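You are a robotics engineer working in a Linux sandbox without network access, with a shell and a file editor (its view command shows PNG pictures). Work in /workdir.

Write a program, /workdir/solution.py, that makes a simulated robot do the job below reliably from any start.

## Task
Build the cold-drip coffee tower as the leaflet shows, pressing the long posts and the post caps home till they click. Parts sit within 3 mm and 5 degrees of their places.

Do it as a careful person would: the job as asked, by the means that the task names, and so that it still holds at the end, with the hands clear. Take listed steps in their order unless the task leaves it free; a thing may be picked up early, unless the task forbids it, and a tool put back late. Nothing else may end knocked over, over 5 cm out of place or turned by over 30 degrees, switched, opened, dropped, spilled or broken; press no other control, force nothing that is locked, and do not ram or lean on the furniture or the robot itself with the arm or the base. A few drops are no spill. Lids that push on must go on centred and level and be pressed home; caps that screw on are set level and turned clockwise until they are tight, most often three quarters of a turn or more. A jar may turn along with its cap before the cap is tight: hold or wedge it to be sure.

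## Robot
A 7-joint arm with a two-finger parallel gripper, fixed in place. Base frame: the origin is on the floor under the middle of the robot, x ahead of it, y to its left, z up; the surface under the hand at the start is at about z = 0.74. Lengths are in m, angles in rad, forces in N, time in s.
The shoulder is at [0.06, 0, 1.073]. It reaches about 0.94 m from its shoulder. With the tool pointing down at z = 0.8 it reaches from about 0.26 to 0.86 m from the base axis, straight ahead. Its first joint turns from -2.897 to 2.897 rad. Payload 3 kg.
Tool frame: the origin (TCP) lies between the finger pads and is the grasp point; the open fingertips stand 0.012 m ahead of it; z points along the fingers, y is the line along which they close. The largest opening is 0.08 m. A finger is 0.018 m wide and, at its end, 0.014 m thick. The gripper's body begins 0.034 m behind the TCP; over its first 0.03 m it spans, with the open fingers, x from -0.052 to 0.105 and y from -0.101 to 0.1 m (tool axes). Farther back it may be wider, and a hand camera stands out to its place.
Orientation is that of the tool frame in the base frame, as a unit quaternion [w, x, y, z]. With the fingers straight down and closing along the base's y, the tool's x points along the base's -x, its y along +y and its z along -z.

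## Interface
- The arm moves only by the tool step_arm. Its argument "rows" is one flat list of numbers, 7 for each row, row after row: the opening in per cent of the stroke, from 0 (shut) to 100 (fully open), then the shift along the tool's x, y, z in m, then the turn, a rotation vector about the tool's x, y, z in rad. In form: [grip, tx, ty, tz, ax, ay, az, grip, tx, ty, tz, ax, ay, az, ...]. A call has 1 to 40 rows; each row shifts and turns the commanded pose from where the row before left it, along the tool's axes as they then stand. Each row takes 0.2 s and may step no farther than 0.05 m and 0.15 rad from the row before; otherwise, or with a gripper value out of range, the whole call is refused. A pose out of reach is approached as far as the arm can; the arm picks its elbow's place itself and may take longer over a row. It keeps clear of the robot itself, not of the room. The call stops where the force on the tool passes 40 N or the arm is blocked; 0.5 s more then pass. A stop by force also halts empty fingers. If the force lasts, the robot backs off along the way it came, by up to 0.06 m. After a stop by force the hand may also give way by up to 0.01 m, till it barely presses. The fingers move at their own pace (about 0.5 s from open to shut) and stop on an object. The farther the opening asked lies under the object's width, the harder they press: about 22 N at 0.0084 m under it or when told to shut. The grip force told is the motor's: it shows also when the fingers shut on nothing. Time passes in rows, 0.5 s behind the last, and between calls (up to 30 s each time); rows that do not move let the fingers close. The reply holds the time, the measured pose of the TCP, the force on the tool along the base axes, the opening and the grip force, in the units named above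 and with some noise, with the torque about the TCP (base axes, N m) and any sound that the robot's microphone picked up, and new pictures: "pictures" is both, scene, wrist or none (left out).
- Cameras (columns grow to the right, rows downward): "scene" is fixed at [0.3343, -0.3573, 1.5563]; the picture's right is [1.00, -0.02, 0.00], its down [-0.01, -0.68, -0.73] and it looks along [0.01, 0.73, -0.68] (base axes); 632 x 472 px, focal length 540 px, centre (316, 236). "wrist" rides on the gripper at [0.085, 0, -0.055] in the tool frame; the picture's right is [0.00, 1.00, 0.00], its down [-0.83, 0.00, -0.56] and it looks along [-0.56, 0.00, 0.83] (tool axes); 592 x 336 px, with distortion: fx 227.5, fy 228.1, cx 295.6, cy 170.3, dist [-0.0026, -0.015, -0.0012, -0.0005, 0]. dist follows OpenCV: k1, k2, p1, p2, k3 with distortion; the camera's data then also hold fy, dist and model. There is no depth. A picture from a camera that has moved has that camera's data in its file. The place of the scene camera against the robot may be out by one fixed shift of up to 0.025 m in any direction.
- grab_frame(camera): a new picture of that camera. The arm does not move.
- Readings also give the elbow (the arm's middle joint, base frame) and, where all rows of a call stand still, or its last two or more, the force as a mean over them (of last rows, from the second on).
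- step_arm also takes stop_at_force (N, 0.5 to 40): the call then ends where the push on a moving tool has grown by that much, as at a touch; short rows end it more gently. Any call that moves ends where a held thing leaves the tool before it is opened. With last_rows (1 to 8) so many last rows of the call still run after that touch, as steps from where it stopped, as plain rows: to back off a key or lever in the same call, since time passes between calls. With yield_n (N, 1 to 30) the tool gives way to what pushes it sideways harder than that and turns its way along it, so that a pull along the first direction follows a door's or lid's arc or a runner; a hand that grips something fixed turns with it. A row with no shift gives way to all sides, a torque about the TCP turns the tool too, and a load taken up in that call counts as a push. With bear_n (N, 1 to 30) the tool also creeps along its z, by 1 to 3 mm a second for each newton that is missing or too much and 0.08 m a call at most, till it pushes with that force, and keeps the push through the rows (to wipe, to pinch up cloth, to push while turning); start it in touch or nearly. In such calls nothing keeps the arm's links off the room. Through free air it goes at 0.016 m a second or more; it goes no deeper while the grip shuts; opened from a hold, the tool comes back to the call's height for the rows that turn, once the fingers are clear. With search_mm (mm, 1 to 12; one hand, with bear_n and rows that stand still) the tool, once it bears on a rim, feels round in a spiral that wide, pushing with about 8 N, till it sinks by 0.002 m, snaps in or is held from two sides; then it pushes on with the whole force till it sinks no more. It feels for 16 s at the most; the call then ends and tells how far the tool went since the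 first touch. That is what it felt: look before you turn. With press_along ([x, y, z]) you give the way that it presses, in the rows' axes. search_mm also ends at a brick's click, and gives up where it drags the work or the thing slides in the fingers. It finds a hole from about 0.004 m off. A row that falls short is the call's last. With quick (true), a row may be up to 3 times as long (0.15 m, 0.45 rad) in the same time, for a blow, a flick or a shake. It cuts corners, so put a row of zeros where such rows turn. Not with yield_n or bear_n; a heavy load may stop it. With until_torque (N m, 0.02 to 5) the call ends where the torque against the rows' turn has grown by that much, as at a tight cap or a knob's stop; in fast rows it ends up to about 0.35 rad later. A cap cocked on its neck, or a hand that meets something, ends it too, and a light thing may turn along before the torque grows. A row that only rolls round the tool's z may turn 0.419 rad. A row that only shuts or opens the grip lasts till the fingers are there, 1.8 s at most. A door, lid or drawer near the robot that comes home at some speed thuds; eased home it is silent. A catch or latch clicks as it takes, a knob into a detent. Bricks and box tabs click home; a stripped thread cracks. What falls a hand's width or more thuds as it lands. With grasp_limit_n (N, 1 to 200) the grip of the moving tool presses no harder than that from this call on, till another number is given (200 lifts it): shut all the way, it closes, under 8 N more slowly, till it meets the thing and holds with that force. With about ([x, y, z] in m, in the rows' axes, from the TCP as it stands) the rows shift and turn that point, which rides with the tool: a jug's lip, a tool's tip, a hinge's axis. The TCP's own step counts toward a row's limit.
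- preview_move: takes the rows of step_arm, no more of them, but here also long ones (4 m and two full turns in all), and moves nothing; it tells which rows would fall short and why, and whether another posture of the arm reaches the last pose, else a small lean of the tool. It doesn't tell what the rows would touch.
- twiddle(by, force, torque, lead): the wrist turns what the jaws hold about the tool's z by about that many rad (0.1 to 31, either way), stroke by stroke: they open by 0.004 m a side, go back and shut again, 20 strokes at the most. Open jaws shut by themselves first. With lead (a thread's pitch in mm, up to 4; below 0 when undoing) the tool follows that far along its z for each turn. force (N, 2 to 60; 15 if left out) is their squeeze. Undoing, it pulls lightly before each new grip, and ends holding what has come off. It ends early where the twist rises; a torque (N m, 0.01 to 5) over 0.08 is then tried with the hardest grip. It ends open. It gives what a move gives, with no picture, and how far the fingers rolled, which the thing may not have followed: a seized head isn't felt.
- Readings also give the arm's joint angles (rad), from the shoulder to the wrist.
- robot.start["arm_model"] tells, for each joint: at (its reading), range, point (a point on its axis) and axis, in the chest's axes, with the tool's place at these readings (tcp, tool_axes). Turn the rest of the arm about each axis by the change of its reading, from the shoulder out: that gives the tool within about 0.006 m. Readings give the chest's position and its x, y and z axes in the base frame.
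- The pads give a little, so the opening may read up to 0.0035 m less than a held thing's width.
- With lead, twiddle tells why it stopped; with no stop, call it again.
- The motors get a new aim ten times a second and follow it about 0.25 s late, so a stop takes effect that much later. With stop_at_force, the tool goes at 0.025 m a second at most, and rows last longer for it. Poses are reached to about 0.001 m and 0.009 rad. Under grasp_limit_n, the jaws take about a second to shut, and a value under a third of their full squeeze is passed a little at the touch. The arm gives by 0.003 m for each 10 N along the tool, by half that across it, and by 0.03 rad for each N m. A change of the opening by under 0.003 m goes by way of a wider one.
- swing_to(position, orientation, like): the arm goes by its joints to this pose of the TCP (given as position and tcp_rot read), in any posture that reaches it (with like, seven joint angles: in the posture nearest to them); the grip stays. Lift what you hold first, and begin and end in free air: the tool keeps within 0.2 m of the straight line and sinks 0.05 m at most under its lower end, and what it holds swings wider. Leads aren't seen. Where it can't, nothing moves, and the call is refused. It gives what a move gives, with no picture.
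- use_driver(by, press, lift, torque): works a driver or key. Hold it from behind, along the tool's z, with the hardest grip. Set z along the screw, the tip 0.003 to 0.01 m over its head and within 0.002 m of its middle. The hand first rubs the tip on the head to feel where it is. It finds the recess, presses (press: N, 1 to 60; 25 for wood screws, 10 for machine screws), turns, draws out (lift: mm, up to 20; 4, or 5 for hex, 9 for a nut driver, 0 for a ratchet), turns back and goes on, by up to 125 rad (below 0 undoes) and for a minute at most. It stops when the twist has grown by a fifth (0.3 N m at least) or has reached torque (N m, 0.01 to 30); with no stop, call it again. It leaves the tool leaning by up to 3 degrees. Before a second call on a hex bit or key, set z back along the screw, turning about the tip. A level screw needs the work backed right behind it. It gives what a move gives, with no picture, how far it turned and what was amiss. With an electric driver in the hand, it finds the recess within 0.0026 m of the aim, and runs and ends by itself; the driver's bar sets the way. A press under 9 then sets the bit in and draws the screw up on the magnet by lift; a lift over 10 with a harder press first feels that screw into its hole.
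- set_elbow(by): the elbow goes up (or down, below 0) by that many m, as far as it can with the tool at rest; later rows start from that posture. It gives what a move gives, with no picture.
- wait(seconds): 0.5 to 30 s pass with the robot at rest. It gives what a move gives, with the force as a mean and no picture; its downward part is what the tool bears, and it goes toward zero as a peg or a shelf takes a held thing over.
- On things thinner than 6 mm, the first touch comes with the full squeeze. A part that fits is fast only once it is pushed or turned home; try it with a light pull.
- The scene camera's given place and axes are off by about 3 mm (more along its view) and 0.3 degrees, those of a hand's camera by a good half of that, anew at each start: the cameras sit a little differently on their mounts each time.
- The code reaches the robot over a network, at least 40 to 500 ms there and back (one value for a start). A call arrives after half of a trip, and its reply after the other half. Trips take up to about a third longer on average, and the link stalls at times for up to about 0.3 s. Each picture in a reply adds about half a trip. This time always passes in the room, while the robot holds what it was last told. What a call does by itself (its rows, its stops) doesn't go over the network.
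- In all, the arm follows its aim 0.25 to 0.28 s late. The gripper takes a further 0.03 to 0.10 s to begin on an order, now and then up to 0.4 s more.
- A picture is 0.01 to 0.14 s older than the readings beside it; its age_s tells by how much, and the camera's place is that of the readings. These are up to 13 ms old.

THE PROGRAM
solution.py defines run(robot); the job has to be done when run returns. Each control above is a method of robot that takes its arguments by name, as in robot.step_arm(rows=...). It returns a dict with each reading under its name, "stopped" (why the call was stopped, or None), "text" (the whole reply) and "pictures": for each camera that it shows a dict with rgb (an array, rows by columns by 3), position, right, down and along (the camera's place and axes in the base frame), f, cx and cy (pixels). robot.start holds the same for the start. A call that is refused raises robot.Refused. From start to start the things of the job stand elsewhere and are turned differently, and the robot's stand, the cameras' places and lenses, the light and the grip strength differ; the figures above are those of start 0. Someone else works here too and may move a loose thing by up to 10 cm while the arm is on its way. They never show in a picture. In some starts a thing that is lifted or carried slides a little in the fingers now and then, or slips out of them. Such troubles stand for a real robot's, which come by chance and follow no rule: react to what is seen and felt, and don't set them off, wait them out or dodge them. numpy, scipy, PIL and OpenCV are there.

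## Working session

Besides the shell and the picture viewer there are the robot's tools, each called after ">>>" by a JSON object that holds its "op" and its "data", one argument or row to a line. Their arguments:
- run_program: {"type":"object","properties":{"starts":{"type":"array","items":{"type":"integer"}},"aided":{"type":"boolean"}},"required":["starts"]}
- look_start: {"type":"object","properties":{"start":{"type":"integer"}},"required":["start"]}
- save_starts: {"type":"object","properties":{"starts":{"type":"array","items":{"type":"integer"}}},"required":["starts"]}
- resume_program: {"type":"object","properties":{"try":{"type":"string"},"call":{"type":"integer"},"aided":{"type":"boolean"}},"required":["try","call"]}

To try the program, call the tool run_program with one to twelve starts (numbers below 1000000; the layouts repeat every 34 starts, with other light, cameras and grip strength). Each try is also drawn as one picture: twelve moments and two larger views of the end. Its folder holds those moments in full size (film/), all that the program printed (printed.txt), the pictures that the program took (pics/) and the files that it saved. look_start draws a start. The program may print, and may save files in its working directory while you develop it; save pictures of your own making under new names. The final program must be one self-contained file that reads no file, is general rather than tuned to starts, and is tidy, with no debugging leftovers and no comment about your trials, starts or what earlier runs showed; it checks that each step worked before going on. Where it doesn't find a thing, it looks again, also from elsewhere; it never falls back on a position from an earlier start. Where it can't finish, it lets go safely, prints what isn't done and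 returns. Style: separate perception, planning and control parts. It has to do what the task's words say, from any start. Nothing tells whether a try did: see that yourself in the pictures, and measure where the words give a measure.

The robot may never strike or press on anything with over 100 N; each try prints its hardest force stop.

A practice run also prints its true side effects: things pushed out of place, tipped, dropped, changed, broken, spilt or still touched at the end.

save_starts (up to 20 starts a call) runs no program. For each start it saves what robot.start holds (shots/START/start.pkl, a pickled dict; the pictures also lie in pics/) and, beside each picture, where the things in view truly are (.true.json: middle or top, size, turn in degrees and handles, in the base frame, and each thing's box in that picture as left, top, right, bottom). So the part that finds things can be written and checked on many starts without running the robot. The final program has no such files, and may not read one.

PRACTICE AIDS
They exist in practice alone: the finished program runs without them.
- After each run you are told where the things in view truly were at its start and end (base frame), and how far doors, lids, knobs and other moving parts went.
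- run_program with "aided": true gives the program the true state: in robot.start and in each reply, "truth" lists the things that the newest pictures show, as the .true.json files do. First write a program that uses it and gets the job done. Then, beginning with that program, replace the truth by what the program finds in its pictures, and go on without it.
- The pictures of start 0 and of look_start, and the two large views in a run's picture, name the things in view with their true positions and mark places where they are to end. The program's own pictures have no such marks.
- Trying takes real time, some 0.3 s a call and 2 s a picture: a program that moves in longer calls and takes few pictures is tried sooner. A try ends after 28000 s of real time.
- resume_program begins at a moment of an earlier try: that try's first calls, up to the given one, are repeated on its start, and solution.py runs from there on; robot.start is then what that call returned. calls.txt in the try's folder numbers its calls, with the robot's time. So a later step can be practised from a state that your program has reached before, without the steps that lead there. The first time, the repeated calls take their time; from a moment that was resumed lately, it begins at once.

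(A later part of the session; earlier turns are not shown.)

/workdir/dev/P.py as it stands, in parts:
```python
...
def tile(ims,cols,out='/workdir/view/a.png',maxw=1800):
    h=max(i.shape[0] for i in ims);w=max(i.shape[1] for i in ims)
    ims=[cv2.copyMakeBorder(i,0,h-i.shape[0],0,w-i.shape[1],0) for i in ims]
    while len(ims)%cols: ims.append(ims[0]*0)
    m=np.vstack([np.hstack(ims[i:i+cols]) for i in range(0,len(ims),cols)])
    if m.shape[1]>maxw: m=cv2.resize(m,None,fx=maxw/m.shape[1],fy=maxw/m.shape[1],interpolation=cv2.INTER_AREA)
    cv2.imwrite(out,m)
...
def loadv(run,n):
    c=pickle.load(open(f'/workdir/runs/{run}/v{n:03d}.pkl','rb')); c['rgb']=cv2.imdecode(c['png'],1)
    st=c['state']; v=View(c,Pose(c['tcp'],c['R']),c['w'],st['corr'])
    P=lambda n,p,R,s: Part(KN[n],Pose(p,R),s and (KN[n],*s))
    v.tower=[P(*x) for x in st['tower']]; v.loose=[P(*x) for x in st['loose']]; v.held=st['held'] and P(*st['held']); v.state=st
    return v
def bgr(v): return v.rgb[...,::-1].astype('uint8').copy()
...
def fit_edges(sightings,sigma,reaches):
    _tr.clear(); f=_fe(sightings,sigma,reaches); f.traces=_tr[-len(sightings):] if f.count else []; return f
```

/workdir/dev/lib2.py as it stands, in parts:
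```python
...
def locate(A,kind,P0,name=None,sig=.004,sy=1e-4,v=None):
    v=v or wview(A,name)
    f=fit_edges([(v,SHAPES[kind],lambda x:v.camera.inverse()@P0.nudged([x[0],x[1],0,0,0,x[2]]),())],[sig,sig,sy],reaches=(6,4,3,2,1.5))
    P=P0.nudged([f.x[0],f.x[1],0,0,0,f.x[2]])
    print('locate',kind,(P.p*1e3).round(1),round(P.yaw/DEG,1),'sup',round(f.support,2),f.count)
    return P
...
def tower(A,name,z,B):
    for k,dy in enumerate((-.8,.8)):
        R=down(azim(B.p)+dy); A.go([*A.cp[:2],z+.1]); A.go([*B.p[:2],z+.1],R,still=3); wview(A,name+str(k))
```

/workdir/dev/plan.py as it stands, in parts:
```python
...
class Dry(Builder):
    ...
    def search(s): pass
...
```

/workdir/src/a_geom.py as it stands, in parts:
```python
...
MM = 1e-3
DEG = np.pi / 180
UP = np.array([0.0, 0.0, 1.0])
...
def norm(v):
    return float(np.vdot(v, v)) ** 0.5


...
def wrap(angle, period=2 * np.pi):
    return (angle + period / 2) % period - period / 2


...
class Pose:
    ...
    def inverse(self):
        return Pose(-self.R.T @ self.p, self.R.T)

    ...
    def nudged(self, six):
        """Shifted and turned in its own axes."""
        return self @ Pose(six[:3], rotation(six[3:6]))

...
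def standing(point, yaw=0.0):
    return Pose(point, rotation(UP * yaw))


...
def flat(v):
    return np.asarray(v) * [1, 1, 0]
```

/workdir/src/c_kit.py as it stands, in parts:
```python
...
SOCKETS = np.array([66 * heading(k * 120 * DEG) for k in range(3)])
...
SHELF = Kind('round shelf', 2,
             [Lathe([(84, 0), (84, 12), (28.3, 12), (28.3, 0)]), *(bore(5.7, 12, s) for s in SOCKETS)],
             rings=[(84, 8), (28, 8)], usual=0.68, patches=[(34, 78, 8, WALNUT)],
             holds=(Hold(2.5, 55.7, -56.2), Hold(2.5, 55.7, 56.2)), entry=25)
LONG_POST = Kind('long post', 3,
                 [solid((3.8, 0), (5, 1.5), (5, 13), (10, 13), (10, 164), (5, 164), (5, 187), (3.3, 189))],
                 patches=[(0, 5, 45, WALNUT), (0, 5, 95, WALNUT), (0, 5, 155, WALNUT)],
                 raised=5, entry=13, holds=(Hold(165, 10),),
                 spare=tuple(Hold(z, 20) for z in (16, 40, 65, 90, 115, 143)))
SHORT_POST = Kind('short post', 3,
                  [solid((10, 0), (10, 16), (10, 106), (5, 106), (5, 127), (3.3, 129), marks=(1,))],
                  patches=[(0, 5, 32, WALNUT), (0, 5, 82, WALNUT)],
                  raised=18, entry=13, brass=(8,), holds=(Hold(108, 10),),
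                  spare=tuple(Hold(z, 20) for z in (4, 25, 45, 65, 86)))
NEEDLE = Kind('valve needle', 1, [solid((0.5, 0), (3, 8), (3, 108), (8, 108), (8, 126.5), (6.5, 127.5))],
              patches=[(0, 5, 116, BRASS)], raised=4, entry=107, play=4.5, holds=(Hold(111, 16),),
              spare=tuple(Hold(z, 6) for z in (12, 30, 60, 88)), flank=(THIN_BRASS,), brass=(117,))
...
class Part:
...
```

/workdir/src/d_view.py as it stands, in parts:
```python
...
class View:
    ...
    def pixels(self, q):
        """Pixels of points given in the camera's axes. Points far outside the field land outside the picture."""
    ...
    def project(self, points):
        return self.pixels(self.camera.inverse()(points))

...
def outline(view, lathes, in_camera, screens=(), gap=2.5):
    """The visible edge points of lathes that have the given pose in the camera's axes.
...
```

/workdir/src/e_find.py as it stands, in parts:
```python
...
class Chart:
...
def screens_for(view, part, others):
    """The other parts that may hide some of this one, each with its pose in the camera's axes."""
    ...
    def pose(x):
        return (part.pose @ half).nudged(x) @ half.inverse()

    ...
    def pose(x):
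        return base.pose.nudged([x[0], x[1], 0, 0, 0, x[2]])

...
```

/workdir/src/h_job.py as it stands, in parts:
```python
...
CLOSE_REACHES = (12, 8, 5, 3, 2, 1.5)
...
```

```bash
cd /workdir && n=$(grep -n "TAKE flask lid" runs/041_start153/log.txt | tail -1 | cut -d: -f1); tail -n +$n runs/041_start153/log.txt | grep -v "settle\|elbow low\|preview" | cut -c1-170 | head -120
```

```text
TAKE flask lid call 399 t 896 at [229.5 821.8   0. ] lean 0 pitch 20->20 turn -18->2 hold 9 skew 0 cost 5.6 goal [449.8 480.3 383.8] lean 0
    v88 locate flask lid [-1.3  0.2 -0. ] sup 0.70 n 185
    v89 inhand firm [ 0.3 -0.7  0.   1.6  1.   0. ] foot [ 0.4 -0.6 -0.1] sup 0.63 n 190 w 57.0
    v89 inhand loose [ 0.  -1.2  0.2 -6.2 20.2  0. ] foot [ 1.2 -0.3 -0.7] sup 0.64 n 191 w 57.0
    feel 0 mm 8.0 N free F [-0.2 -0.  -0.3] w 57.0 foot [227.8 821.6  29.9]
    v90 inhand firm [-0.3  0.8  0.1 -1.7  0.5 -0. ] foot [-0.5  0.7  0.1] sup 0.76 n 189 w 57.0
    v90 inhand loose [-0.5  0.5  0.3 -2.4  0.9 -0. ] foot [-0.2  0.7 -0.2] sup 0.75 n 192 w 57.0
    v90 locate tower18 [-0.6 -0.1  2.7] sup 0.67 n 716
    feel -17 mm 3.5 N free F [-0.3 -0.1  0.2] w 57.0 foot [449.3 480.8 393.3]
    feel -10 mm 3.5 N free F [-0.4 -0.6 -0.4] w 57.0 foot [449.2 480.1 383.4]
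    v91 locate flask lid [-0.2 -0.4  0. ] sup 0.97 n 148
    v91 locate tower19 [-0.2 -0.4  0.1] sup 0.69 n 638
TAKE valve needle call 419 t 942 at [676.5 285.4   4. ] lean 0 pitch 0->0 turn 4->2 hold 111 skew 0 cost 4.3 goal [449.  479.8 296.5] lean 0
    v92 locate valve needle [ 2.   0.2 -0. ] sup 0.80 n 82
    v93 inhand firm [ 0.2 -0.3 -0.  -0.3 -1.7 -0. ] foot [ 0.2 -0.5  0. ] sup 0.89 n 80 w 15.0
    v93 inhand loose [ 0.3  0.1 -0.5 17.6 -9.3 -0. ] foot [-2.6 -0.6  0.4] sup 0.95 n 80 w 15.0
    feel 0 mm 8.0 N free F [-0.4  0.5 -0.1] w 15.0 foot [678.5 285.1  34.6]
    v94 inhand firm [-0.2  0.1 -0.  -0.3 -0.8  0. ] foot [-0.1  0.1  0. ] sup 0.85 n 79 w 15.0
    v94 inhand loose [  0.1   0.9  -1.   86.7 -32.    0. ] foot [-12.1   0.2   0.4] sup 0.97 n 74 w 15.0
    v94 locate tower19 [ 0.8  0.3 -4.1] sup 0.84 n 384
    feel -17 mm 3.5 N free F [-0.3 -0.6 -0.8] w 15.0 foot [450.5 480.3 405.4]
    feel -108 mm 3.5 N touch F [ 0.1 -0.1  0.3] w 15.0 foot [449.7 480.6 400.5]
    feel -104 mm 8.0 N touch F [ 0.   0.  -0.2] w 15.0 foot [449.6 480.4 400.5]
    v96 inhand firm [-0.1 -0.1 -0.   0.   1.5  0. ] foot [0.2 0.2 0. ] sup 0.88 n 74 w 15.0
    v96 inhand loose [ -0.1  -0.    0.2 -43.6  15.2  -0. ] foot [5.7 0.  0.2] sup 0.90 n 80 w 15.0
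    v96 locate tower19 [ 0.2  0.2 -1.7] sup 0.84 n 376
    feel -17 mm 3.5 N free F [-0.1  0.6 -0.8] w 15.0 foot [447.7 479.2 405.3]
    feel -109 mm 3.5 N touch F [ 0.9 -0.2  0.2] w 15.0 foot [450.  478.5 400.4]
    feel -104 mm 8.0 N touch F [ 0.  -0.9  0. ] w 15.0 foot [449.5 478.1 400.4]
    feel -2 mm 3.5 N free F [-0.2  0.9  0.1] w 15.0 foot [451.6 481.4 405.6]
    feel -109 mm 3.5 N touch F [-0.1  1.4  0.4] w 15.0 foot [451.5 481.2 400.7]
    feel -104 mm 8.0 N touch F [ 0.4  0.5 -0.3] w 15.0 foot [451.4 481.3 400.6]
    feel -2 mm 3.5 N free F [-0.5 -0.8 -0.5] w 15.0 foot [447.8 479.3 405.1]
    feel -109 mm 3.5 N touch F [-0.7 -0.4  0.8] w 15.0 foot [447.9 479.2 400.4]
    feel -104 mm 8.0 N touch F [ 0.4 -0.5  1.5] w 15.0 foot [447.7 479.  400.4]
    feel -2 mm 3.5 N free F [ 0.3  0.  -1.4] w 15.0 foot [451.9 479.1 404.6]
    feel -108 mm 3.5 N touch F [ 0.5  0.1 -0.5] w 15.0 foot [452.1 479.5 400.3]
    feel -104 mm 8.0 N touch F [0.3 0.  0.8] w 15.0 foot [451.7 479.6 400.3]
    v101 inhand firm [ 0.2 -0.   0.  -0.1  0.7 -0. ] foot [-0.  -0.1 -0. ] sup 0.85 n 73 w 15.0
    v101 inhand loose [  0.2  -0.1   0.2 -14.5   6.3  -0. ] foot [ 2.  -0.1 -0. ] sup 0.83 n 76 w 15.0
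    v101 locate tower19 [-0.1 -0.2 -4.4] sup 0.84 n 378
    feel -17 mm 3.5 N free F [ 0.   0.3 -0.3] w 15.0 foot [450.3 482.6 405.7]
    feel -109 mm 3.5 N touch F [-0.3  0.9  0.6] w 15.0 foot [450.3 482.5 400.4]
    feel -104 mm 8.0 N touch F [ 0.6 -0.5  0. ] w 15.0 foot [450.4 482.1 400.3]
    feel -2 mm 3.5 N free F [ 0.3  0.3 -0.2] w 15.0 foot [447.5 481.5 405.5]
    feel -109 mm 3.5 N touch F [ 0.5 -0.1 -0.3] w 15.0 foot [448.5 481.6 400.4]
    feel -104 mm 8.0 N touch F [-0.1 -0.4  1. ] w 15.0 foot [448.1 481.2 400.4]
    feel -2 mm 3.5 N free F [ 0.4 -1.1 -1. ] w 15.0 foot [452.7 482.4 405.1]
    feel -109 mm 3.5 N touch F [-0.1  0.   0.2] w 15.0 foot [452.6 481.9 400.2]
    feel -104 mm 8.0 N touch F [-0.2 -0.3  0.6] w 15.0 foot [452.9 482.4 400.1]
    feel -2 mm 3.5 N free F [-0.2 -0.3 -1.1] w 15.0 foot [447.1 476.  405.3]
    feel -109 mm 3.5 N touch F [ 0.2 -0.8 -0.2] w 14.9 foot [447.3 476.5 399.9]
    feel -103 mm 8.0 N touch F [ 0.2 -0.6  0.7] w 14.9 foot [446.9 476.2 399.9]
    feel -2 mm 3.5 N free F [-1.2 -0.3 -0.9] w 14.9 foot [452.3 477.7 405.4]
    feel -109 mm 3.5 N touch F [0.9 0.  0.3] w 14.9 foot [452.7 478.  400.2]
    feel -104 mm 8.0 N touch F [-0.1  0.5  0.5] w 14.9 foot [452.4 478.3 400.1]
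    feel -2 mm 3.5 N free F [ 0.5 -0.4  1. ] w 14.9 foot [449.  476.6 405. ]
    feel -109 mm 3.5 N touch F [-0.8 -0.4  0. ] w 14.9 foot [449.4 476.5 400.1]
    feel -104 mm 8.0 N touch F [ 0.8 -0.3  0.2] w 14.9 foot [449.  476.1 400. ]
    v108 inhand firm [-0.1  0.1  0.   0.1  1.3  0. ] foot [-0.   0.2 -0. ] sup 0.82 n 74 w 14.9
    v108 inhand loose [ -0.1   0.    0.3 -29.3  11.1  -0. ] foot [3.9 0.2 0. ] sup 0.77 n 78 w 14.9
    v108 locate tower19 [ 0.   0.1 -3.5] sup 0.84 n 376
    feel -17 mm 3.5 N free F [ 0.5 -0.6 -1. ] w 14.9 foot [452.  483.3 405. ]
    feel -109 mm 3.5 N touch F [0.9 0.2 0.1] w 14.9 foot [451.4 483.1 399.8]
    feel -103 mm 8.0 N touch F [-0.2 -0.4  1.4] w 14.9 foot [451.2 483.3 399.6]
    feel -1 mm 3.5 N free F [-0.2 -0.6 -0.9] w 14.9 foot [451.5 477.1 404.9]
    feel -108 mm 3.5 N touch F [0.4 0.2 0.9] w 14.9 foot [451.4 476.9 399.8]
    feel -103 mm 8.0 N touch F [ 0.5 -0.9  1.1] w 14.9 foot [451.1 476.4 399.6]
    feel -2 mm 3.5 N free F [-0.1  0.6 -0.5] w 14.9 foot [449.  479.4 405.1]
    feel -109 mm 3.5 N touch F [-1.1  0.   1.3] w 14.9 foot [449.3 479.7 399.4]
    feel -103 mm 8.0 N touch F [-0.1  0.2  1.1] w 14.9 foot [449.4 479.6 399.2]
    feel -2 mm 3.5 N free F [ 0.3  0.8 -0.8] w 14.9 foot [454.  480.9 405.8]
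    feel -108 mm 3.5 N touch F [-0.1  0.5  0. ] w 14.9 foot [453.6 480.2 399.1]
    feel -103 mm 8.0 N touch F [ 0.  -0.6  0.5] w 14.9 foot [454.  480.7 399. ]
    feel -2 mm 3.5 N free F [ 0.  -0.5 -0.6] w 14.9 foot [447.9 483.1 405.4]
    feel -109 mm 3.5 N touch F [-0.8 -0.2  0.5] w 14.9 foot [448.4 483.  399.1]
    feel -103 mm 8.0 N touch F [0.  1.1 1.3] w 14.9 foot [448.2 483.  398.8]
    feel -2 mm 3.5 N free F [ 0.8  0.2 -0.7] w 14.9 foot [447.3 480.7 404.6]
    feel -108 mm 3.5 N touch F [-0.6 -0.2  0.9] w 14.9 foot [447.5 480.  398.6]
    feel -102 mm 8.0 N touch F [-0.4  1.1  0.6] w 15.1 foot [448.2 480.8 398.5]
    feel -2 mm 3.5 N free F [ 0.  -0.7 -0.3] w 15.1 foot [452.4 483.8 404.6]
    feel -109 mm 3.5 N touch F [-0.2 -0.5  0.8] w 15.1 foot [452.6 484.  398.2]
    feel -102 mm 8.0 N touch F [ 0.1 -0.6  0.9] w 15.1 foot [452.4 484.3 398. ]
    feel -2 mm 3.5 N free F [ 0.3  0.1 -0.5] w 15.1 foot [446.2 479.7 405. ]
    feel -109 mm 3.5 N touch F [ 0.4  0.6 -0.3] w 15.1 foot [446.4 479.7 397.9]
    feel -101 mm 8.0 N touch F [0.6 0.8 2.2] w 15.1 foot [446.5 479.8 331.8]
  TROUBLE ('the valve needle does not go in',) call 571
    feel 7 mm 12.0 N free F [ 0.3  0.9 -0.2] w 15.1 foot [446.8 479.9 413.3]
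    v117 inhand firm [-0.2 -1.2 -0.1 -1.4 -1.  -0. ] foot [ 1.4 -0.4  0.2] sup 0.66 n 74 w 15.1
    v117 inhand loose [ -3.1   3.3  -2.9  12.5 -67.8   0. ] foot [-6.5 -3.3  2. ] sup 0.46 n 79 w 15.1
    feel -8 mm 3.5 N free F [0.1 1.2 0. ] w 15.1 foot [678.1 285.3 113.9]
    feel -114 mm 3.5 N free F [ 0.  -0.6 -1.4] w 15.1 foot [679.9 286.1   0.1]
  ADD valve needle [678.5 285.5   4. ] lean 0 to 0 slot
  follow_tower True [451.  482.7   0. ]
  CHECK views [118, 119, 120] at [446.1 479.6 529.7] missing []
  take_in 3 views; missing []
TAKE valve needle call 586 t 1222 at [678.5 285.5   4. ] lean 0 pitch 0->0 turn -56->-38 hold 111 skew 0 cost 4.4 goal [450.7 481.6 296.5] lean 0
    v121 locate valve needle [-4.   1.3 -0. ] sup 0.15 n 81
  TROUBLE ('the valve needle is not where it was',) call 590
    feel 0 mm 12.0 N free F [-0.1 -0.1 -0. ] w 34.1 tip [679.4 285.1 147. ]
  CHECK views [122, 123, 124] at [679.4 285.1 159. ] missing ['valve needle']
  take_in 3 views; missing ['valve needle']
  ASTRAY valve needle views [122, 123, 124] -> None
  take_in 12 views; missing ['valve needle']
  take_in 24 views; missing ['valve needle']
  ASTRAY valve needle views [125, 126, 127, 128, 129, 130, 131, 132, 133, 134, 135, 136, 137, 138, 139, 140, 141, 142, 143, 144, 145, 146, 147, 148] -> valve needle [ 938
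  ASTRAY valve needle views [149, 150, 151, 143, 134] -> None
  take_in 12 views; missing ['valve needle']
  take_in 24 views; missing ['valve needle']
  ASTRAY valve needle views [152, 153, 154, 155, 156, 157, 158, 159, 160, 161, 162, 163, 164, 165, 166, 167, 168, 169, 170, 171, 172, 173, 174, 175] -> valve needle [1046
  ASTRAY valve needle views [176, 177, 178, 171] -> None
    feel 0 mm 12.0 N free F [-0.1 -0.2  0.1] w 4.1 tip [ 788.2 -122.   390.6]
END cpu 164 s, t 1678, calls 721, tower 19, clicks 6
```

```bash
cd /workdir && cat > /tmp/a.py <<'E'
exec(open('/workdir/dev/P.py').read())
run='041_start153'
ims=[]
for n in (93,94,95,96,100,116,117):
    v=loadv(run,n)
    tr=outline(v,NEEDLE.lathes,v.camera.inverse()@v.tool@v.held.pose)
    print(n,v.held.pose.p*1e3,v.held.pose.axis, tr.pixels.min(0))
    im=cv2.resize(bgr(v)[40:300,240:350],None,fx=3,fy=3,interpolation=cv2.INTER_CUBIC)
    p=(v.project((v.tool@v.held.pose).p)-[240,40]+.5)*3
    cv2.line(im,(int(p[0])+20,int(p[1])),(int(p[0])+50,int(p[1])),(0,255,0),1)
    ims.append(im)
tile(ims,7)
E
OMP_NUM_THREADS=1 python /tmp/a.py
```

```text
93 [ -0.39   0.   122.  ] [ 0.  0. -1.] [283.01 136.73]
94 [ -0.19  -0.49 122.04] [ 0.  0. -1.] [281.96 136.63]
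95 [-12.31  -0.34 122.48] [ 0.09  0.   -1.  ] [281.46 148.66]
96 [-12.31  -0.34 122.48] [ 0.09  0.   -1.  ] [281.34 148.62]
100 [-12.09  -0.15 122.5 ] [ 0.09  0.   -1.  ] [283.3 148.9]
116 [-12.14  -0.02 122.48] [ 0.09 -0.   -1.  ] [281.3  148.67]
117 [-12.14  -0.02 122.48] [ 0.09 -0.   -1.  ] [282.83 148.09]
```

View /workdir/view/a.png

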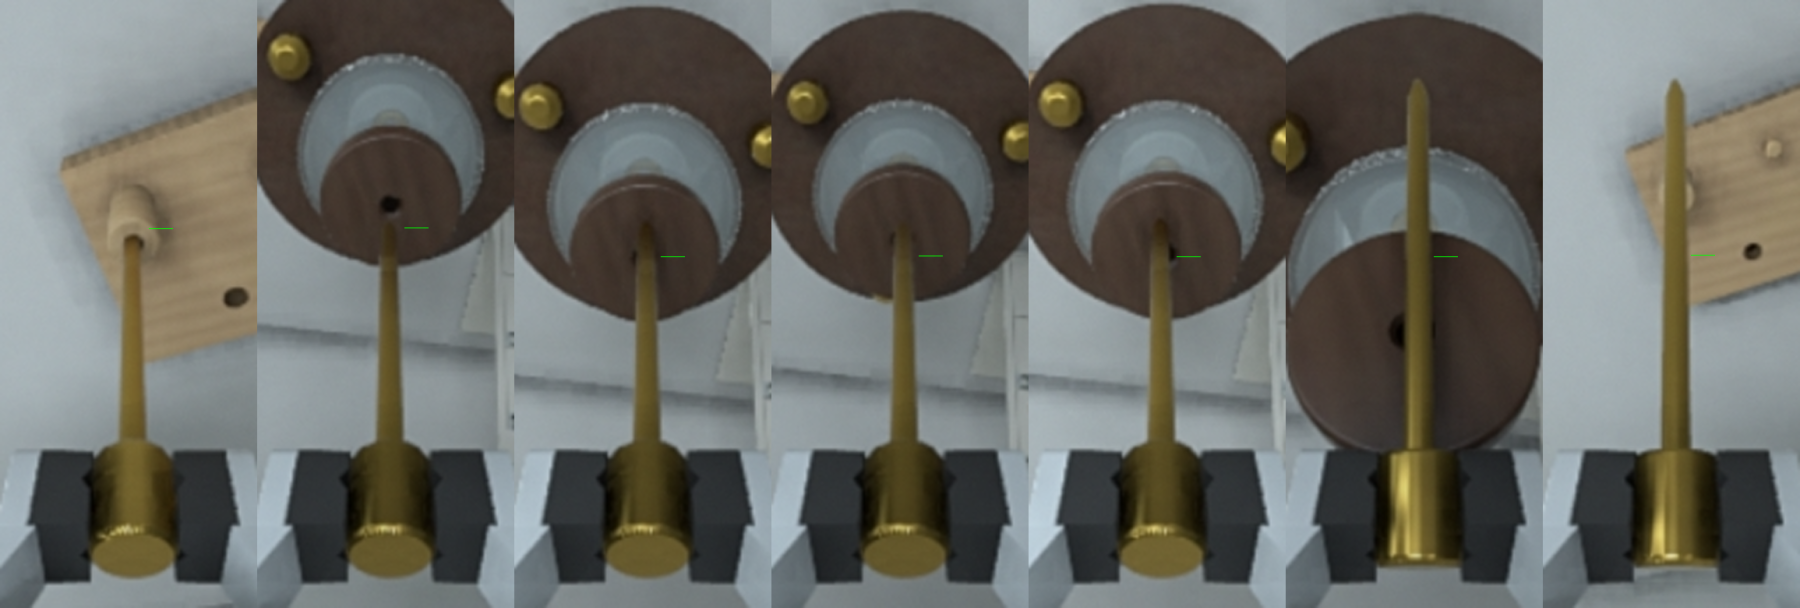

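```bash
cd /workdir && cat > /tmp/b.py <<'E'
import glob,re,numpy as np,collections
for f in sorted(glob.glob('/workdir/runs/0[34]*/log.txt')):
    if int(f.split('/')[3][:3])<33: continue
    txt=open(f).read()
    for blk in txt.split('\nTAKE ')[1:]:
        name=blk.split(' call')[0]
        L=blk.split('\n')
        n=len([l for l in L if re.match(r'\s+feel -\d+ mm 8.0 N touch',l)])
        k=0
        for a,b in zip(L,L[1:]):
            if 'inhand firm' in a and 'inhand loose' in b:
                k+=1
                sa,sb=[float(re.search(r'sup (\S+)',x).group(1)) for x in (a,b)]
                if sb>sa+.1: print(f.split('/')[3][:],a.split()[0],name,re.search(r'pitch (\S+)',L[0]).group(1),'look',k,sa,sb,re.search(r'loose (.*) sup',b).group(1),'misses',n,'TROUBLE' in blk)
E
python /tmp/b.py | sort -k3,4 | tr -s ' '; for r in 034_start92 035_start109 035_start111 038_start119 038_start132 040_start148 041_start159 041_start160; do echo $r; n=$(grep -n "TAKE valve" runs/$r/log.txt | tail -1 | cut -d: -f1); tail -n +$n runs/$r/log.txt | grep "8.0 N touch\|3.5 N free\|SLIDE" | cut -c1-100 | tr -s ' ' | sed 's/F \[[^]]*\]//'; done
```

```text
034_start92 v64 filter disc 0->0 look 1 0.59 0.77 [ 5.5 1.3 -5.1 -9.4 16.9 -0. ] foot [-4.4 0.7 5. ] misses 0 False
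034_start92 v65 filter disc 0->0 look 2 0.59 0.72 [ -0.4 1.9 1.1 -47.6 33.5 0. ] foot [ 2.6 -1.3 -1. ] misses 0 False
035_start104 v97 flask lid 20->20 look 1 0.66 0.82 [ 0.9 -0.2 0.1 -20.7 5.9 0. ] foot [ 0.1 -1. -0.2] misses 0 False
041_start160 v96 flask lid 10->10 look 2 0.38 0.91 [ -1.2 -0.1 -0.2 51.9 -64.9 0. ] foot [-1.3 0.7 0.3] misses 0 False
033_start83 v50 glass carafe -14->-14 look 1 0.22 0.33 [ 6.7 -5.2 3. 88.3 97.8 -0. ] foot [-3.3 5. -1. ] misses 0 False
033_start83 v59 glass carafe -26->64 look 1 0.34 0.65 [ -2.3 0.8 0.1 1. -111. 0. ] foot [-5. 0.9 8. ] misses 0 False
033_start83 v60 glass carafe -26->64 look 2 0.53 0.65 [ -2.1 1.5 -0.5 -4.6 -71. 0. ] foot [-2.6 1. 4.6] misses 0 False
035_start110 v36 glass carafe 0->0 look 1 0.72 0.84 [ 2.2 -0.2 -0.2 -6.3 24.4 -0. ] foot [ 0.6 -0.7 0.2] misses 0 False
036_start6 v104 glass carafe 26->26 look 2 0.53 0.9 [ -2.3 2.9 0.5 -81.9 -35. -0. ] foot [3.4 1. 4.8] misses 0 False
036_start6 v120 glass carafe -30->60 look 2 0.28 0.62 [-1.5 -1.1 1.3 32.2 11.1 0. ] foot [-0.9 3.4 -1.1] misses 0 True
037_start3 v62 glass carafe -50->40 look 1 0.42 0.78 [ 1.6 -0.4 -0.4 -29.3 87.2 0. ] foot [-6.6 -0.2 5.3] misses 0 False
037_start8 v118 glass carafe -30->60 look 2 0.4 0.58 [ -13.4 8.4 -8.3 -102.6 -256.7 0. ] foot [-6.4 3.6 9.6] misses 0 False
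037_start9 v200 glass carafe 34->-56 look 1 0.49 0.86 [ 0.2 2. -10.7 29.5 33.2 0. ] foot [-12. 2.1 1.2] misses 0 False
038_start132 v37 glass carafe 0->0 look 2 0.71 0.82 [-0.9 -1.1 0.3 4.3 -4.6 0. ] foot [ 0.8 0. -0.3] misses 0 False
038_start112 v81 grounds cylinder -48->48 look 2 0.21 0.86 [ -1.1 -1.6 -0. 112.6 58.9 -0. ] foot [ 5.4 -1.1 -6.8] misses 0 False
033_start87 v38 long post -42->48 look 2 0.77 0.88 [ -0.3 -1. 0.4 -22.5 1.2 0. ] foot [ 3.3 -0.6 -3.8] misses 0 False
034_start93 v31 long post 0->0 look 3 0.57 0.79 [ -0. -0.6 0.4 32.1 -31.6 -0. ] foot [-7.5 1.6 -0.7] misses 1 True
034_start93 v43 long post -1->-10 look 2 0.39 0.96 [ -2.2 -1.4 -4.7 -16.9 23.9 0. ] foot [-5.6 1.1 6.6] misses 0 False
035_start111 v29 long post 9->-6 look 1 0.73 0.94 [ -2. 2.3 5.6 -13.1 -30. 0. ] foot [ 5.9 -1.1 -0.2] misses 0 False
035_start111 v51 long post 0->0 look 3 0.61 0.89 [ -0.7 -1.8 1.6 25.9 -27.6 0. ] foot [-5. -3.4 -1.7] misses 0 True
035_start111 v92 long post -34->56 look 6 0.7 0.91 [ 0.6 0.8 -1.1 6.6 109.7 -0. ] foot [-11.7 -0.7 15.3] misses 19 True
039_start138 v45 long post -5->-18 look 1 0.81 0.93 [ 0.9 1.2 -1.8 -9.8 8.3 -0. ] foot [-1.8 -0. -0.5] misses 0 False
039_start138 v46 long post -5->-18 look 2 0.67 0.86 [-1.4 -0.1 1.1 36.8 13.5 0. ] foot [-0.2 -1. 5.4] misses 0 False
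039_start146 v26 long post 0->0 look 2 0.81 0.95 [-2.6 -1.7 0.9 10.2 -8. -0. ] foot [ 1. 0.7 -0.9] misses 0 False
041_start155 v33 long post -1->-2 look 1 0.71 0.84 [ 2. 1.7 0.2 7.5 -25.2 -0. ] foot [ 0.2 2.3 -3.8] misses 0 False
033_start84 v148 post cap 0->0 look 1 0.38 0.51 [ 2.7 -2.5 -0.2 -1.5 1.2 -0. ] foot [ 0.8 -3.5 0.2] misses 0 True
036_start1 v101 post cap 5->6 look 2 0.54 0.74 [ 0.1 1.7 -4.8 8.8 -2.6 0. ] foot [-4.6 -1.1 1.8] misses 0 False
038_start117 v87 post cap -42->-42 look 2 0.27 0.78 [ 1.5 -3.7 -7.8 -23.5 -36.6 -0. ] foot [-8.1 -2.4 3.2] misses 3 False
038_start126 v84 post cap -42->-42 look 2 0.82 0.95 [-0.7 2.2 -7.4 32.8 22.5 -0. ] foot [-7.1 -1. 3.5] misses 0 False
038_start118 v79 round shelf 0->0 look 3 0.32 0.95 [ -1.2 -0.3 -0.1 46. -130.9 4.7] foot [-0.3 0.1 -0.1] misses 3 False
039_start139 v72 round shelf 0->0 look 3 0.54 0.96 [-0.1 -0.2 -2. 11.7 72.6 0.5] foot [ 0.9 0.3 -0. ] misses 5 False
040_start143 v57 round shelf 0->0 look 2 0.63 0.93 [-1.6 -1.5 0.2 -2. -1.5 -2.9] foot [ 1.8 -0.9 -0. ] misses 0 False
041_start155 v86 round shelf 0->0 look 3 0.25 0.96 [ 0.3 -1.1 3. 131.8 38. 1. ] foot [ 1.1 -0.1 -2.3] misses 5 True
033_start86 v197 short post -42->48 look 1 0.79 0.91 [ 1.5 -0.3 3.1 -3.7 -2.1 -0. ] foot [-1.1 -0.6 -3.4] misses 0 False
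033_start88 v107 short post -30->60 look 1 0.82 0.96 [ 0.7 -1.4 -2.4 -6.1 -1.7 0. ] foot [2.5 2.1 0.5] misses 0 False
033_start88 v108 short post -30->60 look 2 0.57 0.8 [ 0.8 2.5 -0.6 2.7 -138.6 -0. ] foot [ 9.3 -2.8 -15.4] misses 0 False
033_start88 v21 short post -64->26 look 1 0.45 0.81 [ -0.3 -1.4 -2.2 -12.8 -37.7 0. ] foot [0.1 2.1 5.1] misses 0 False
038_start116 v65 short post 0->0 look 1 0.83 0.94 [ 1.7 2.5 -1. -12.8 14.4 -0. ] foot [-0.3 1. 1. ] misses 0 False
038_start120 v65 short post 0->0 look 2 0.82 0.95 [ 1.5 0.4 0.5 -9.5 13.7 0. ] foot [ 0.1 0.8 -0.6] misses 0 False
041_start156 v65 short post 0->0 look 1 0.8 0.92 [ 2. 0.1 -0.8 -5.1 19.5 0. ] foot [ 0.4 -0.4 0.8] misses 0 False
038_start120 v56 shower lid 0->0 look 1 0.62 0.75 [-2.1 0.6 0.8 32.6 -7.3 -0. ] foot [ 1.9 1.2 -0.8] misses 0 False
038_start120 v57 shower lid 0->0 look 2 0.69 0.85 [ 2.5 1.1 -0.3 -34.2 7.7 -0. ] foot [-2.3 0.4 0.2] misses 0 False
034_start92 v108 valve needle 0->0 look 1 0.79 0.9 [ -1.3 1.6 -0.6 28.5 -31.4 -0. ] foot [-5.7 0.3 0.5] misses 1 False
034_start95 v93 valve needle 0->0 look 1 0.84 0.99 [ -0.5 0.4 0.1 34. -22. 0. ] foot [-4.9 -1.4 -0.3] misses 0 False
035_start109 v93 valve needle 0->0 look 1 0.86 0.97 [ -0.2 -0. -0.1 39.7 -21.2 0. ] foot [-5.2 -1.5 -0.1] misses 2 False
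035_start111 v176 valve needle 0->0 look 1 0.86 0.97 [ 0.1 0.6 -0.5 30.7 -37.6 -0. ] foot [-6.1 -2. 0.4] misses 2 False
038_start119 v93 valve needle 0->0 look 1 0.83 0.96 [ -1.2 1.1 -0.2 9.8 -27.2 -0. ] foot [-2.8 -1.3 0.1] misses 1 False
038_start132 v96 valve needle 0->0 look 1 0.84 0.95 [ -0.4 1.1 -0.3 36.3 -30.4 -0. ] foot [-6.3 1. 0.1] misses 2 False
039_start134 v95 valve needle 0->0 look 1 0.8 0.96 [ -1.4 -0.3 -0. 40.4 -25.8 -0. ] foot [-4.9 -0.9 -0.1] misses 0 False
039_start135 v93 valve needle 0->0 look 1 0.78 0.94 [ -1.4 1.3 -0.4 29.6 -42.8 0. ] foot [-6.2 -0.9 0.2] misses 0 False
039_start140 v96 valve needle 0->0 look 1 0.84 0.96 [ -0.5 1. -0.1 30.7 -32.7 0. ] foot [-5.9 -0.7 0. ] misses 0 False
040_start145 v134 valve needle 0->0 look 1 0.85 0.96 [ -0.5 0.3 -0.1 28.6 -31.2 -0. ] foot [-4.7 -1.8 -0. ] misses 0 False
040_start148 v152 valve needle 0->0 look 1 0.85 0.97 [ -0.4 0.5 -0.1 28.2 -33.4 -0. ] foot [-5.3 -1.2 -0. ] misses 1 False
041_start153 v94 valve needle 0->0 look 2 0.85 0.97 [ 0.1 0.9 -1. 86.7 -32. 0. ] foot [-12.1 0.2 0.4] misses 19 True
041_start159 v129 valve needle 0->0 look 1 0.77 0.96 [ -1.3 1. -0. 23.3 -37.5 -0. ] foot [-5. -0.9 -0.1] misses 2 False
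041_start160 v99 valve needle 0->0 look 1 0.84 0.96 [ -0.6 0.8 0.1 32.3 -34.8 0. ] foot [-6. -0.8 -0.2] misses 1 False
034_start92
 feel -16 mm 3.5 N free  w 15.0 foot [549.5 79.8 404.7]
 feel -105 mm 8.0 N touch  w 15.0 foot [549. 80.1 401.4]
 feel -17 mm 3.5 N free  w 15.0 foot [550.9 81.6 405.3]
 feel -108 mm 3.5 N free  w 15.0 foot [551.6 81.4 294.2]
035_start109
 feel -19 mm 3.5 N free  w 15.1 foot [589.5 75.9 404.7]
 feel -105 mm 8.0 N touch  w 15.1 foot [588.9 74.2 401.8]
 feel -17 mm 3.5 N free  w 15.1 foot [587.8 75.1 406.1]
 feel -105 mm 8.0 N touch  w 15.1 foot [586.7 74.8 401.8]
 feel -2 mm 3.5 N free  w 15.1 foot [590.4 74.3 405.4]
 feel -108 mm 3.5 N free  w 15.1 foot [592.3 76. 294.8]
035_start111
 feel -20 mm 3.5 N free  w 15.3 foot [435.7 507.3 404.7]
 feel -105 mm 8.0 N touch  w 15.3 foot [435.1 508.7 401.4]
 feel -18 mm 3.5 N free  w 15.3 foot [434.9 506.1 404.6]
 feel -105 mm 8.0 N touch  w 15.3 foot [434.2 506.3 401.7]
 feel -1 mm 3.5 N free  w 15.3 foot [436.5 508.4 405.4]
 feel -108 mm 3.5 N free  w 15.3 foot [434.3 510.6 296.8]
038_start119
 feel -19 mm 3.5 N free  w 15.2 foot [449.6 483.7 404.4]
 feel -106 mm 8.0 N touch  w 15.2 foot [449.2 483.9 402. ]
 feel -17 mm 3.5 N free  w 15.2 foot [450.9 484.8 402.8]
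 feel -109 mm 3.5 N free  w 15.2 foot [448.5 487.5 296. ]
038_start132
 feel -19 mm 3.5 N free  w 15.1 foot [372.5 352.4 405.1]
 feel -105 mm 8.0 N touch  w 15.1 foot [372. 353.5 401.5]
 feel -17 mm 3.5 N free  w 15.1 foot [371. 351.2 404.7]
 feel -105 mm 8.0 N touch  w 15.1 foot [369.6 351.5 401.7]
 feel -2 mm 3.5 N free  w 15.1 foot [374.4 355.9 405.2]
 feel -108 mm 3.5 N free  w 15.1 foot [372.7 354.7 294.3]
040_start148
 feel -16 mm 3.5 N free  w 15.0 foot [332.8 402. 404.1]
 feel -106 mm 8.0 N touch  w 15.0 foot [331.7 402.2 402.1]
 feel -17 mm 3.5 N free  w 15.0 foot [333.8 403.7 405.5]
 feel -108 mm 3.5 N free  w 14.9 foot [333.4 405.3 296.8]
041_start159
 feel -19 mm 3.5 N free  w 15.2 foot [431.1 387.8 404.5]
 feel -105 mm 8.0 N touch  w 15.2 foot [431.3 387.7 401.8]
 feel -17 mm 3.5 N free  w 15.2 foot [430.5 387.2 405.8]
 feel -105 mm 8.0 N touch  w 15.2 foot [428.3 387.4 401.8]
 feel -2 mm 3.5 N free  w 15.2 foot [431.6 389.2 404.6]
041_start160
 feel -17 mm 3.5 N free  w 15.3 foot [552.1 79. 404.3]
 feel -106 mm 8.0 N touch  w 15.3 foot [549.7 79.7 401.9]
 feel -18 mm 3.5 N free  w 15.3 foot [551.7 79.5 405.7]
 feel -108 mm 3.5 N free  w 15.3 foot [551.8 81. 294.8]
```

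```bash
cd /workdir && cat > dev/tips.py <<'E'
exec(open('/workdir/dev/P.py').read())
import re
np.set_printoptions(precision=1,suppress=True,linewidth=200)
for run in sys.argv[1:]:
    blks=open(f'/workdir/runs/{run}/log.txt').read().split('\nTAKE ')[1:]
    i=[k for k,b in enumerate(blks) if b.startswith('round shelf') and '291.3]' in b.split('\n')[0]][0]
    ns=[]
    for b in blks[i-3:i]: ns+=[int(n) for n in re.findall(r'v(\d+) locate tower',b)]
    ns=ns[1:]+[int(n) for n in re.findall(r'v(\d+) locate tower',blks[i])][:-1]
    vs=[loadv(run,n) for n in ns]
    T=vs[5].tower; shelf=[p for p in T if p.kind is SHELF][0]
    print(run,ns,re.findall(r'locate tower\d+ (\[.*\])',blks[i])[:-1], 'shelf-base yaw %.0f'%(1e3*wrap(shelf.pose.yaw-T[0].pose.yaw,120*DEG)), (shelf.pose.p-T[0].pose.p)[:2]*1e3)
    for p in [p for p in T if p.kind is SHORT_POST]:
        foot=min(T[0].pose(SOCKETS*MM),key=lambda s:norm(flat(s-p.pose.p))); P0=standing(flat(foot)+p.pose.p[2]*UP)
        out='  model %s |'%((p.pose.p-P0.p)[:2]*1e3)
        for v in vs:
            if not any(q.kind is SHORT_POST and norm(q.pose.p-p.pose.p)<.01 for q in v.tower) and (v.held or norm(flat(v.tool.p-p.pose.p))>.03): out+=' '*20; continue
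            held=[Part(v.held.kind,v.tool@v.held.pose)] if v.held else []
            fit=fit_edges([(v,SHORT_POST.lathes,lambda x:v.camera.inverse()@P0.nudged([0,0,0,-x[1]/.129,x[0]/.129,0]),screens_for(v,p,T+held))],[3*MM,3*MM],(8,5,3,2,1.5))
            out+=' %5.1f %5.1f (%.1f %3d)'%(*fit.x*1e3,fit.support,fit.count)
        print(out)
E
OMP_NUM_THREADS=1 python dev/tips.py 035_start101 038_start118 039_start139 039_start137 033_start86 035_start103 041_start149 041_start150 041_start152 041_start158
```

```text
035_start101 [59, 62, 63, 66, 67, 70, 72] ['[ 0.3 -0.2  1.4]', '[-0.   0.2 -3.3]'] shelf-base yaw -0 [-0.   0.1]
  model [0.2 0.5] |   0.4   0.4 (0.8  74)   0.7   0.7 (0.9  31)   0.5   0.5 (0.8  59)   0.3   0.7 (0.9  71)   0.1   0.2 (0.8  62)   1.3   0.0 (1.0  35)   1.7  -0.0 (1.0  34)
  model [-2.4 -1.5] |                                          -2.2   1.9 (0.7  73)  -1.8   1.3 (0.9  97)  -1.8   0.9 (0.8  77)  -1.9  -0.4 (0.6  21)  -1.3   0.2 (0.5  22)
  model [-1.3 -1.5] |                                                                                  -1.5  -1.6 (0.7  69)  -0.8  -1.7 (0.6  96)  -1.0  -1.7 (0.7  97)
038_start118 [66, 69, 70, 73, 74, 77, 79] ['[-0.1  0.6 39. ]', '[-0.1 -0.  21.2]'] shelf-base yaw 5 [0.2 0. ]
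  model [0.1 0.2] |  -0.1   1.1 (0.8  68)   0.0  -0.3 (0.9  58)   0.1   1.4 (0.9  35)  -0.6  -0.4 (0.9  77)   0.0   0.4 (0.9  76)   0.0   0.0 (0.0   0)   0.0   0.0 (0.0   0)
  model [0.8 0.5] |                                           0.1  -0.1 (0.9  80)   1.6  -0.7 (0.9  28)   0.9  -0.9 (0.9  40)   0.3  -0.2 (1.0  38)   0.3  -0.3 (1.0  35)
  model [-0.4 -1.3] |                                                                                  -0.1  -1.4 (0.8  66)   0.3   0.2 (0.8  95)   0.6   0.6 (0.8  94)
039_start139 [59, 62, 63, 66, 67, 70, 72, 77] ['[-0.2  0.9 24.4]', '[ 0.1 -0.2  3.9]', '[ -0.6  -0.  -45.9]'] shelf-base yaw 5 [0.2 0.3]
  model [0.  0.7] |  -0.1   2.1 (0.7  73)   0.7   2.8 (0.4 107)  -0.0   2.7 (0.7  83)  -0.5   0.9 (0.8  98)  -0.1   1.9 (0.8  84)   0.0   0.0 (0.0   0)  -0.2   0.3 (0.4  10)  -2.5   1.4 (0.5  33)
  model [0.5 1.6] |                                           0.0   0.9 (0.8  76)   0.0   1.1 (0.9  24)  -0.1   0.8 (0.9  61)  -0.5   1.7 (1.0  36)  -1.1   1.2 (1.0  38)  -1.3   1.3 (1.0  49)
  model [-0.1 -1.2] |                                                                                   0.5  -0.6 (0.8  73)   0.8  -0.1 (0.7 100)   0.8  -0.1 (0.8  97)   0.2   0.7 (0.8  91)
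039_start137 [59, 62, 63, 66, 67, 70] ['[ 0.2 -0.  30.7]'] shelf-base yaw -3 [ 0.  -0.1]
  model [0.6 1.2] |   0.9   1.5 (0.8  73)   1.4  -0.4 (0.8  48)   0.5  -1.4 (0.9  54)   0.7   1.5 (0.7 101)   0.4   1.6 (0.8  77)   0.2   0.5 (0.6   8)
  model [-1.3 -1.6] |                                          -1.6  -1.8 (0.8  68)   0.0   0.0 (0.0   0)   0.0   0.0 (0.0   0)  -1.7   1.0 (0.9  96)
  model [-0.2 -0.6] |                                                                                  -0.2  -0.7 (0.7  72)  -0.4  -1.1 (1.0  14)Traceback (most recent call last):
  File "/workdir/dev/tips.py", line 11, in <module>
    T=vs[5].tower; shelf=[p for p in T if p.kind is SHELF][0]
      ~~^^^
IndexError: list index out of range
```

```bash
cd /workdir && cat > dev/yaw.py <<'E'
exec(open('/workdir/dev/P.py').read())
import re
np.set_printoptions(precision=1,suppress=True,linewidth=200)
for run in sys.argv[1:]:
    blks=open(f'/workdir/runs/{run}/log.txt').read().split('\nTAKE ')[1:]
    n0=int(re.search(r'v(\d+) locate',blks[0]).group(1)); base=loadv(run,n0).tower[0].pose
    out=run+' '
    for b in blks:
        if not b.startswith(('round shelf','short post','funnel lid')): continue
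        for n in re.findall(r'v(\d+) locate tower',b)[:1]:
            v=loadv(run,int(n)); m=standing(v.tower[0].pose.p,base.yaw)@v.tower[0].pose.inverse()
            T=[Part(p.kind,m@p.pose) for p in v.tower]
            for p in T:
                if p.kind in (LONG_POST,SHORT_POST):
                    p.pose=standing(flat(min(T[0].pose(SOCKETS*MM),key=lambda s:norm(flat(s-p.pose.p))))+p.pose.p[2]*UP)
            held=[Part(v.held.kind,v.tool@v.held.pose)] if v.held else []
            mo,fit=locate([v],[p for p in T if p.kind is not SHORT_POST],T+v.loose+held,2*MM,.02,CLOSE_REACHES[1:])
            out+='| %s %4.1f %4.1f %3.0f %3d'%(b[:2],*fit.x*1e3,fit.count)
    print(out,flush=True)
E
(OMP_NUM_THREADS=1 python dev/yaw.py 035_start101 038_start118 039_start139 039_start137 033_start86 035_start103 035_start108 041_start155 040_start147 034_start89 > /tmp/y1 &  OMP_NUM_THREADS=1 python dev/yaw.py 041_start149 041_start150 041_start151 041_start152 041_start153 041_start154 041_start157 041_start158 041_start159 041_start160 > /tmp/y2; wait); cat /tmp/y1 /tmp/y2; grep -n -B8 -A6 "no clear way" runs/041_start156/log.txt | cut -c1-200
```

```text
035_start101 | fu  0.3  0.3  -0 640| ro -0.2 -0.2   0 359| sh -0.3 -0.1  13 428| sh  0.2  0.9   1 426| sh -0.0 -0.1  -3 510| ro  0.3 -0.3  -1 442
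038_start118 | fu  0.1  0.6  -1 614| ro  0.2 -0.1  -2 354| sh -0.5 -0.3   1 536| sh -0.2 -0.1   2 273| sh  0.3 -0.2  11 357| ro -0.1  0.5  -1 402
039_start139 | fu  0.4  0.7   0 617| ro  0.2 -0.1   1 399| sh  0.9 -0.2   1 553| sh -0.6  0.2  -1 340| sh  1.3  0.1  -1 370| ro -0.3  0.5   0 426
039_start137 | fu  0.7  0.2  -0 627| ro  0.2 -0.3  -2 364| sh -0.2  0.0  -3 512| sh  0.2 -0.2   1 444| sh  0.0  0.1   0 405| ro  0.2 -0.1   1 384
033_start86 | fu  0.7 -0.1   1 626| ro -0.6  0.4   1 341| sh -0.4  0.1   1 509| sh  0.6 -0.1  -1 388| sh -0.2  0.5  -3 303| sh -0.1  0.0   2 368| ro  0.3  0.4  -0 371
035_start103 | fu -0.1 -0.5   2 635| ro -0.1  0.6   1 358| sh  0.4 -0.4  -1 482| sh -0.2  0.1   3 442| sh -0.0  0.1   4 428| ro -0.2 -0.2  -5 443
035_start108 | fu  0.3  0.2  -2 632| ro -0.4 -0.5  -0 353| sh  0.1 -0.1   2 455| sh -0.2  0.0   0 498| sh  0.3 -0.2  -2 517| ro -0.0  0.7  -0 373
041_start155 | fu  0.4  0.1   1 628| ro -0.2  0.0   3 359
040_start147 | fu -0.5 -0.3   8 620| ro  0.7  0.3   0 379| sh -0.7  0.0   1 568| sh  0.5  0.2  10 400| sh  0.2  0.2   1 327| ro -0.1  0.1   1 433
034_start89 | fu  0.7  0.4   1 637| ro -0.3  0.0   2 377| sh  0.1  0.0   3 450| sh -0.7  0.5  10 315| sh  0.5  0.1  14 506| ro  0.0 -0.3  -1 402
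041_start149 | fu -0.7 -0.1  -1 610| ro  0.4 -0.0   1 369| sh -0.0  0.1   1 508| sh  0.4 -0.4   6 387| sh  0.4  0.3   3 330| ro  0.1  0.2  -2 402
041_start150 | fu  0.9 -0.4  -3 646| ro -0.2  0.1  -2 356| sh  0.2  0.2  -0 558| sh  0.1  0.1  -2 350| sh -0.1 -0.0  -4 385| ro -0.2  0.2   0 404
041_start151 | fu  0.3 -0.7   4 626| ro  0.1  0.8   2 359| sh  0.1 -0.4   1 549| sh  0.5  0.2  -4 390| sh  0.2  0.4  -1 304| ro -0.0 -0.0  -0 426
041_start152 | fu  0.5  0.6   3 609| ro  0.8 -0.1   5 363| sh -0.2 -0.0   5 518| sh -0.6  0.0   7 269| sh  0.7  0.1   2 345| ro -0.3  0.1   1 384
041_start153 | fu -0.0  0.2  -3 618| ro -0.2  0.5   9 375| sh  0.2 -0.2   7 538| sh  0.2 -0.0   4 312| sh  0.2 -0.0  -0 386| ro -0.4  0.1  -1 391
041_start154 | fu -0.4 -0.5   3 637| ro  0.5 -0.1   1 352| sh -0.1  0.2   1 497| sh  0.3 -0.4  -0 383| sh -0.1  0.1   6 277| ro  0.1 -0.2   2 354
041_start157 | fu -0.4 -0.3  -1 650| ro  0.4 -0.3   3 367| sh  0.3  0.0  -2 452| sh  0.0  0.3   4 499| sh -0.1  0.2   2 513| ro -0.0  0.4  -1 416
041_start158 | fu -0.2 -0.3   4 615| ro  0.0 -0.0   4 370| sh  0.2  0.1   3 548| sh -0.1 -0.0  11 333| sh  0.1  0.5   5 501| ro -0.2  0.1   1 388
041_start159 | fu  0.3 -0.4   9 623| ro -0.1 -0.0   1 338| sh  0.2 -0.0  -1 488| sh -0.2  0.0  -1 300| sh  0.0 -0.1   4 511| ro -0.6 -0.1   1 379
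041_start160 | fu  0.3 -0.2  -3 642| ro  0.3  0.1   2 370| sh  0.0 -0.2   0 416| sh -0.1  0.2  -1 492| sh  0.0 -0.2  -1 518| ro  0.3  0.4  -1 373
37-      HEARD  snap net 2 call 88 F [ 0.  -0.4  1.4] z 210.3
38-    feel -19 mm 14.0 N touch F [ 0.  -0.4  1.4] w 0.0 tip [534.4 584.2 198.3]
39-TAKE long post call 89 t 226 at [758.9 374.3   5. ] lean 0 pitch 0->0 turn 2->37 hold 165 skew 0 cost 1.9 goal [501.9 474.1  12.5] lean 0
40-    v28 locate long post [ 0.   0.4 -0. ] sup 0.92 n 89
41-    settle 0.6/10 0.6/5
42-    v29 inhand firm [ 1.  -0.   0.1  1.4  2.2 -0. ] foot [-0.6 -0.2 -0.1] sup 0.96 n 80 w 9.6
43-    v29 inhand loose [ 0.5 -0.5  0.6  3.   1.3 -0. ] foot [-0.2 -0.2 -0.6] sup 0.96 n 80 w 9.6
44-    feel 0 mm 8.0 N free F [ 0.2 -0.1 -0.2] w 9.6 foot [760.2 374.4  35.4]
45:  TROUBLE ('the arm has no clear way',) call 97
46-    feel 0 mm 12.0 N free F [ 0.2 -0.1 -0.2] w 9.6 foot [760.2 374.4  35.4]
47:  TROUBLE ('the arm has no clear way',) call 97
48-    feel -196 mm 3.5 N touch F [-0.4  0.8  0. ] w 9.6 foot [760.  374.8   4.9]
49-  CHECK views [30, 31, 32] at [759.1 374.1 211.7] missing ['long post']
50-  take_in 3 views; missing ['long post']
51-  ASTRAY long post views [30, 31, 32] -> long post [759.8 373.8   5. ] lean 0 to 0
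52-  ASTRAY long post views [33, 34, 35, 32, 31] -> long post [759.6 373.9   4.9] lean 0 to 0
53-  ADD long post [758.9 374.3   5. ] lean 0 to 0 slot
```

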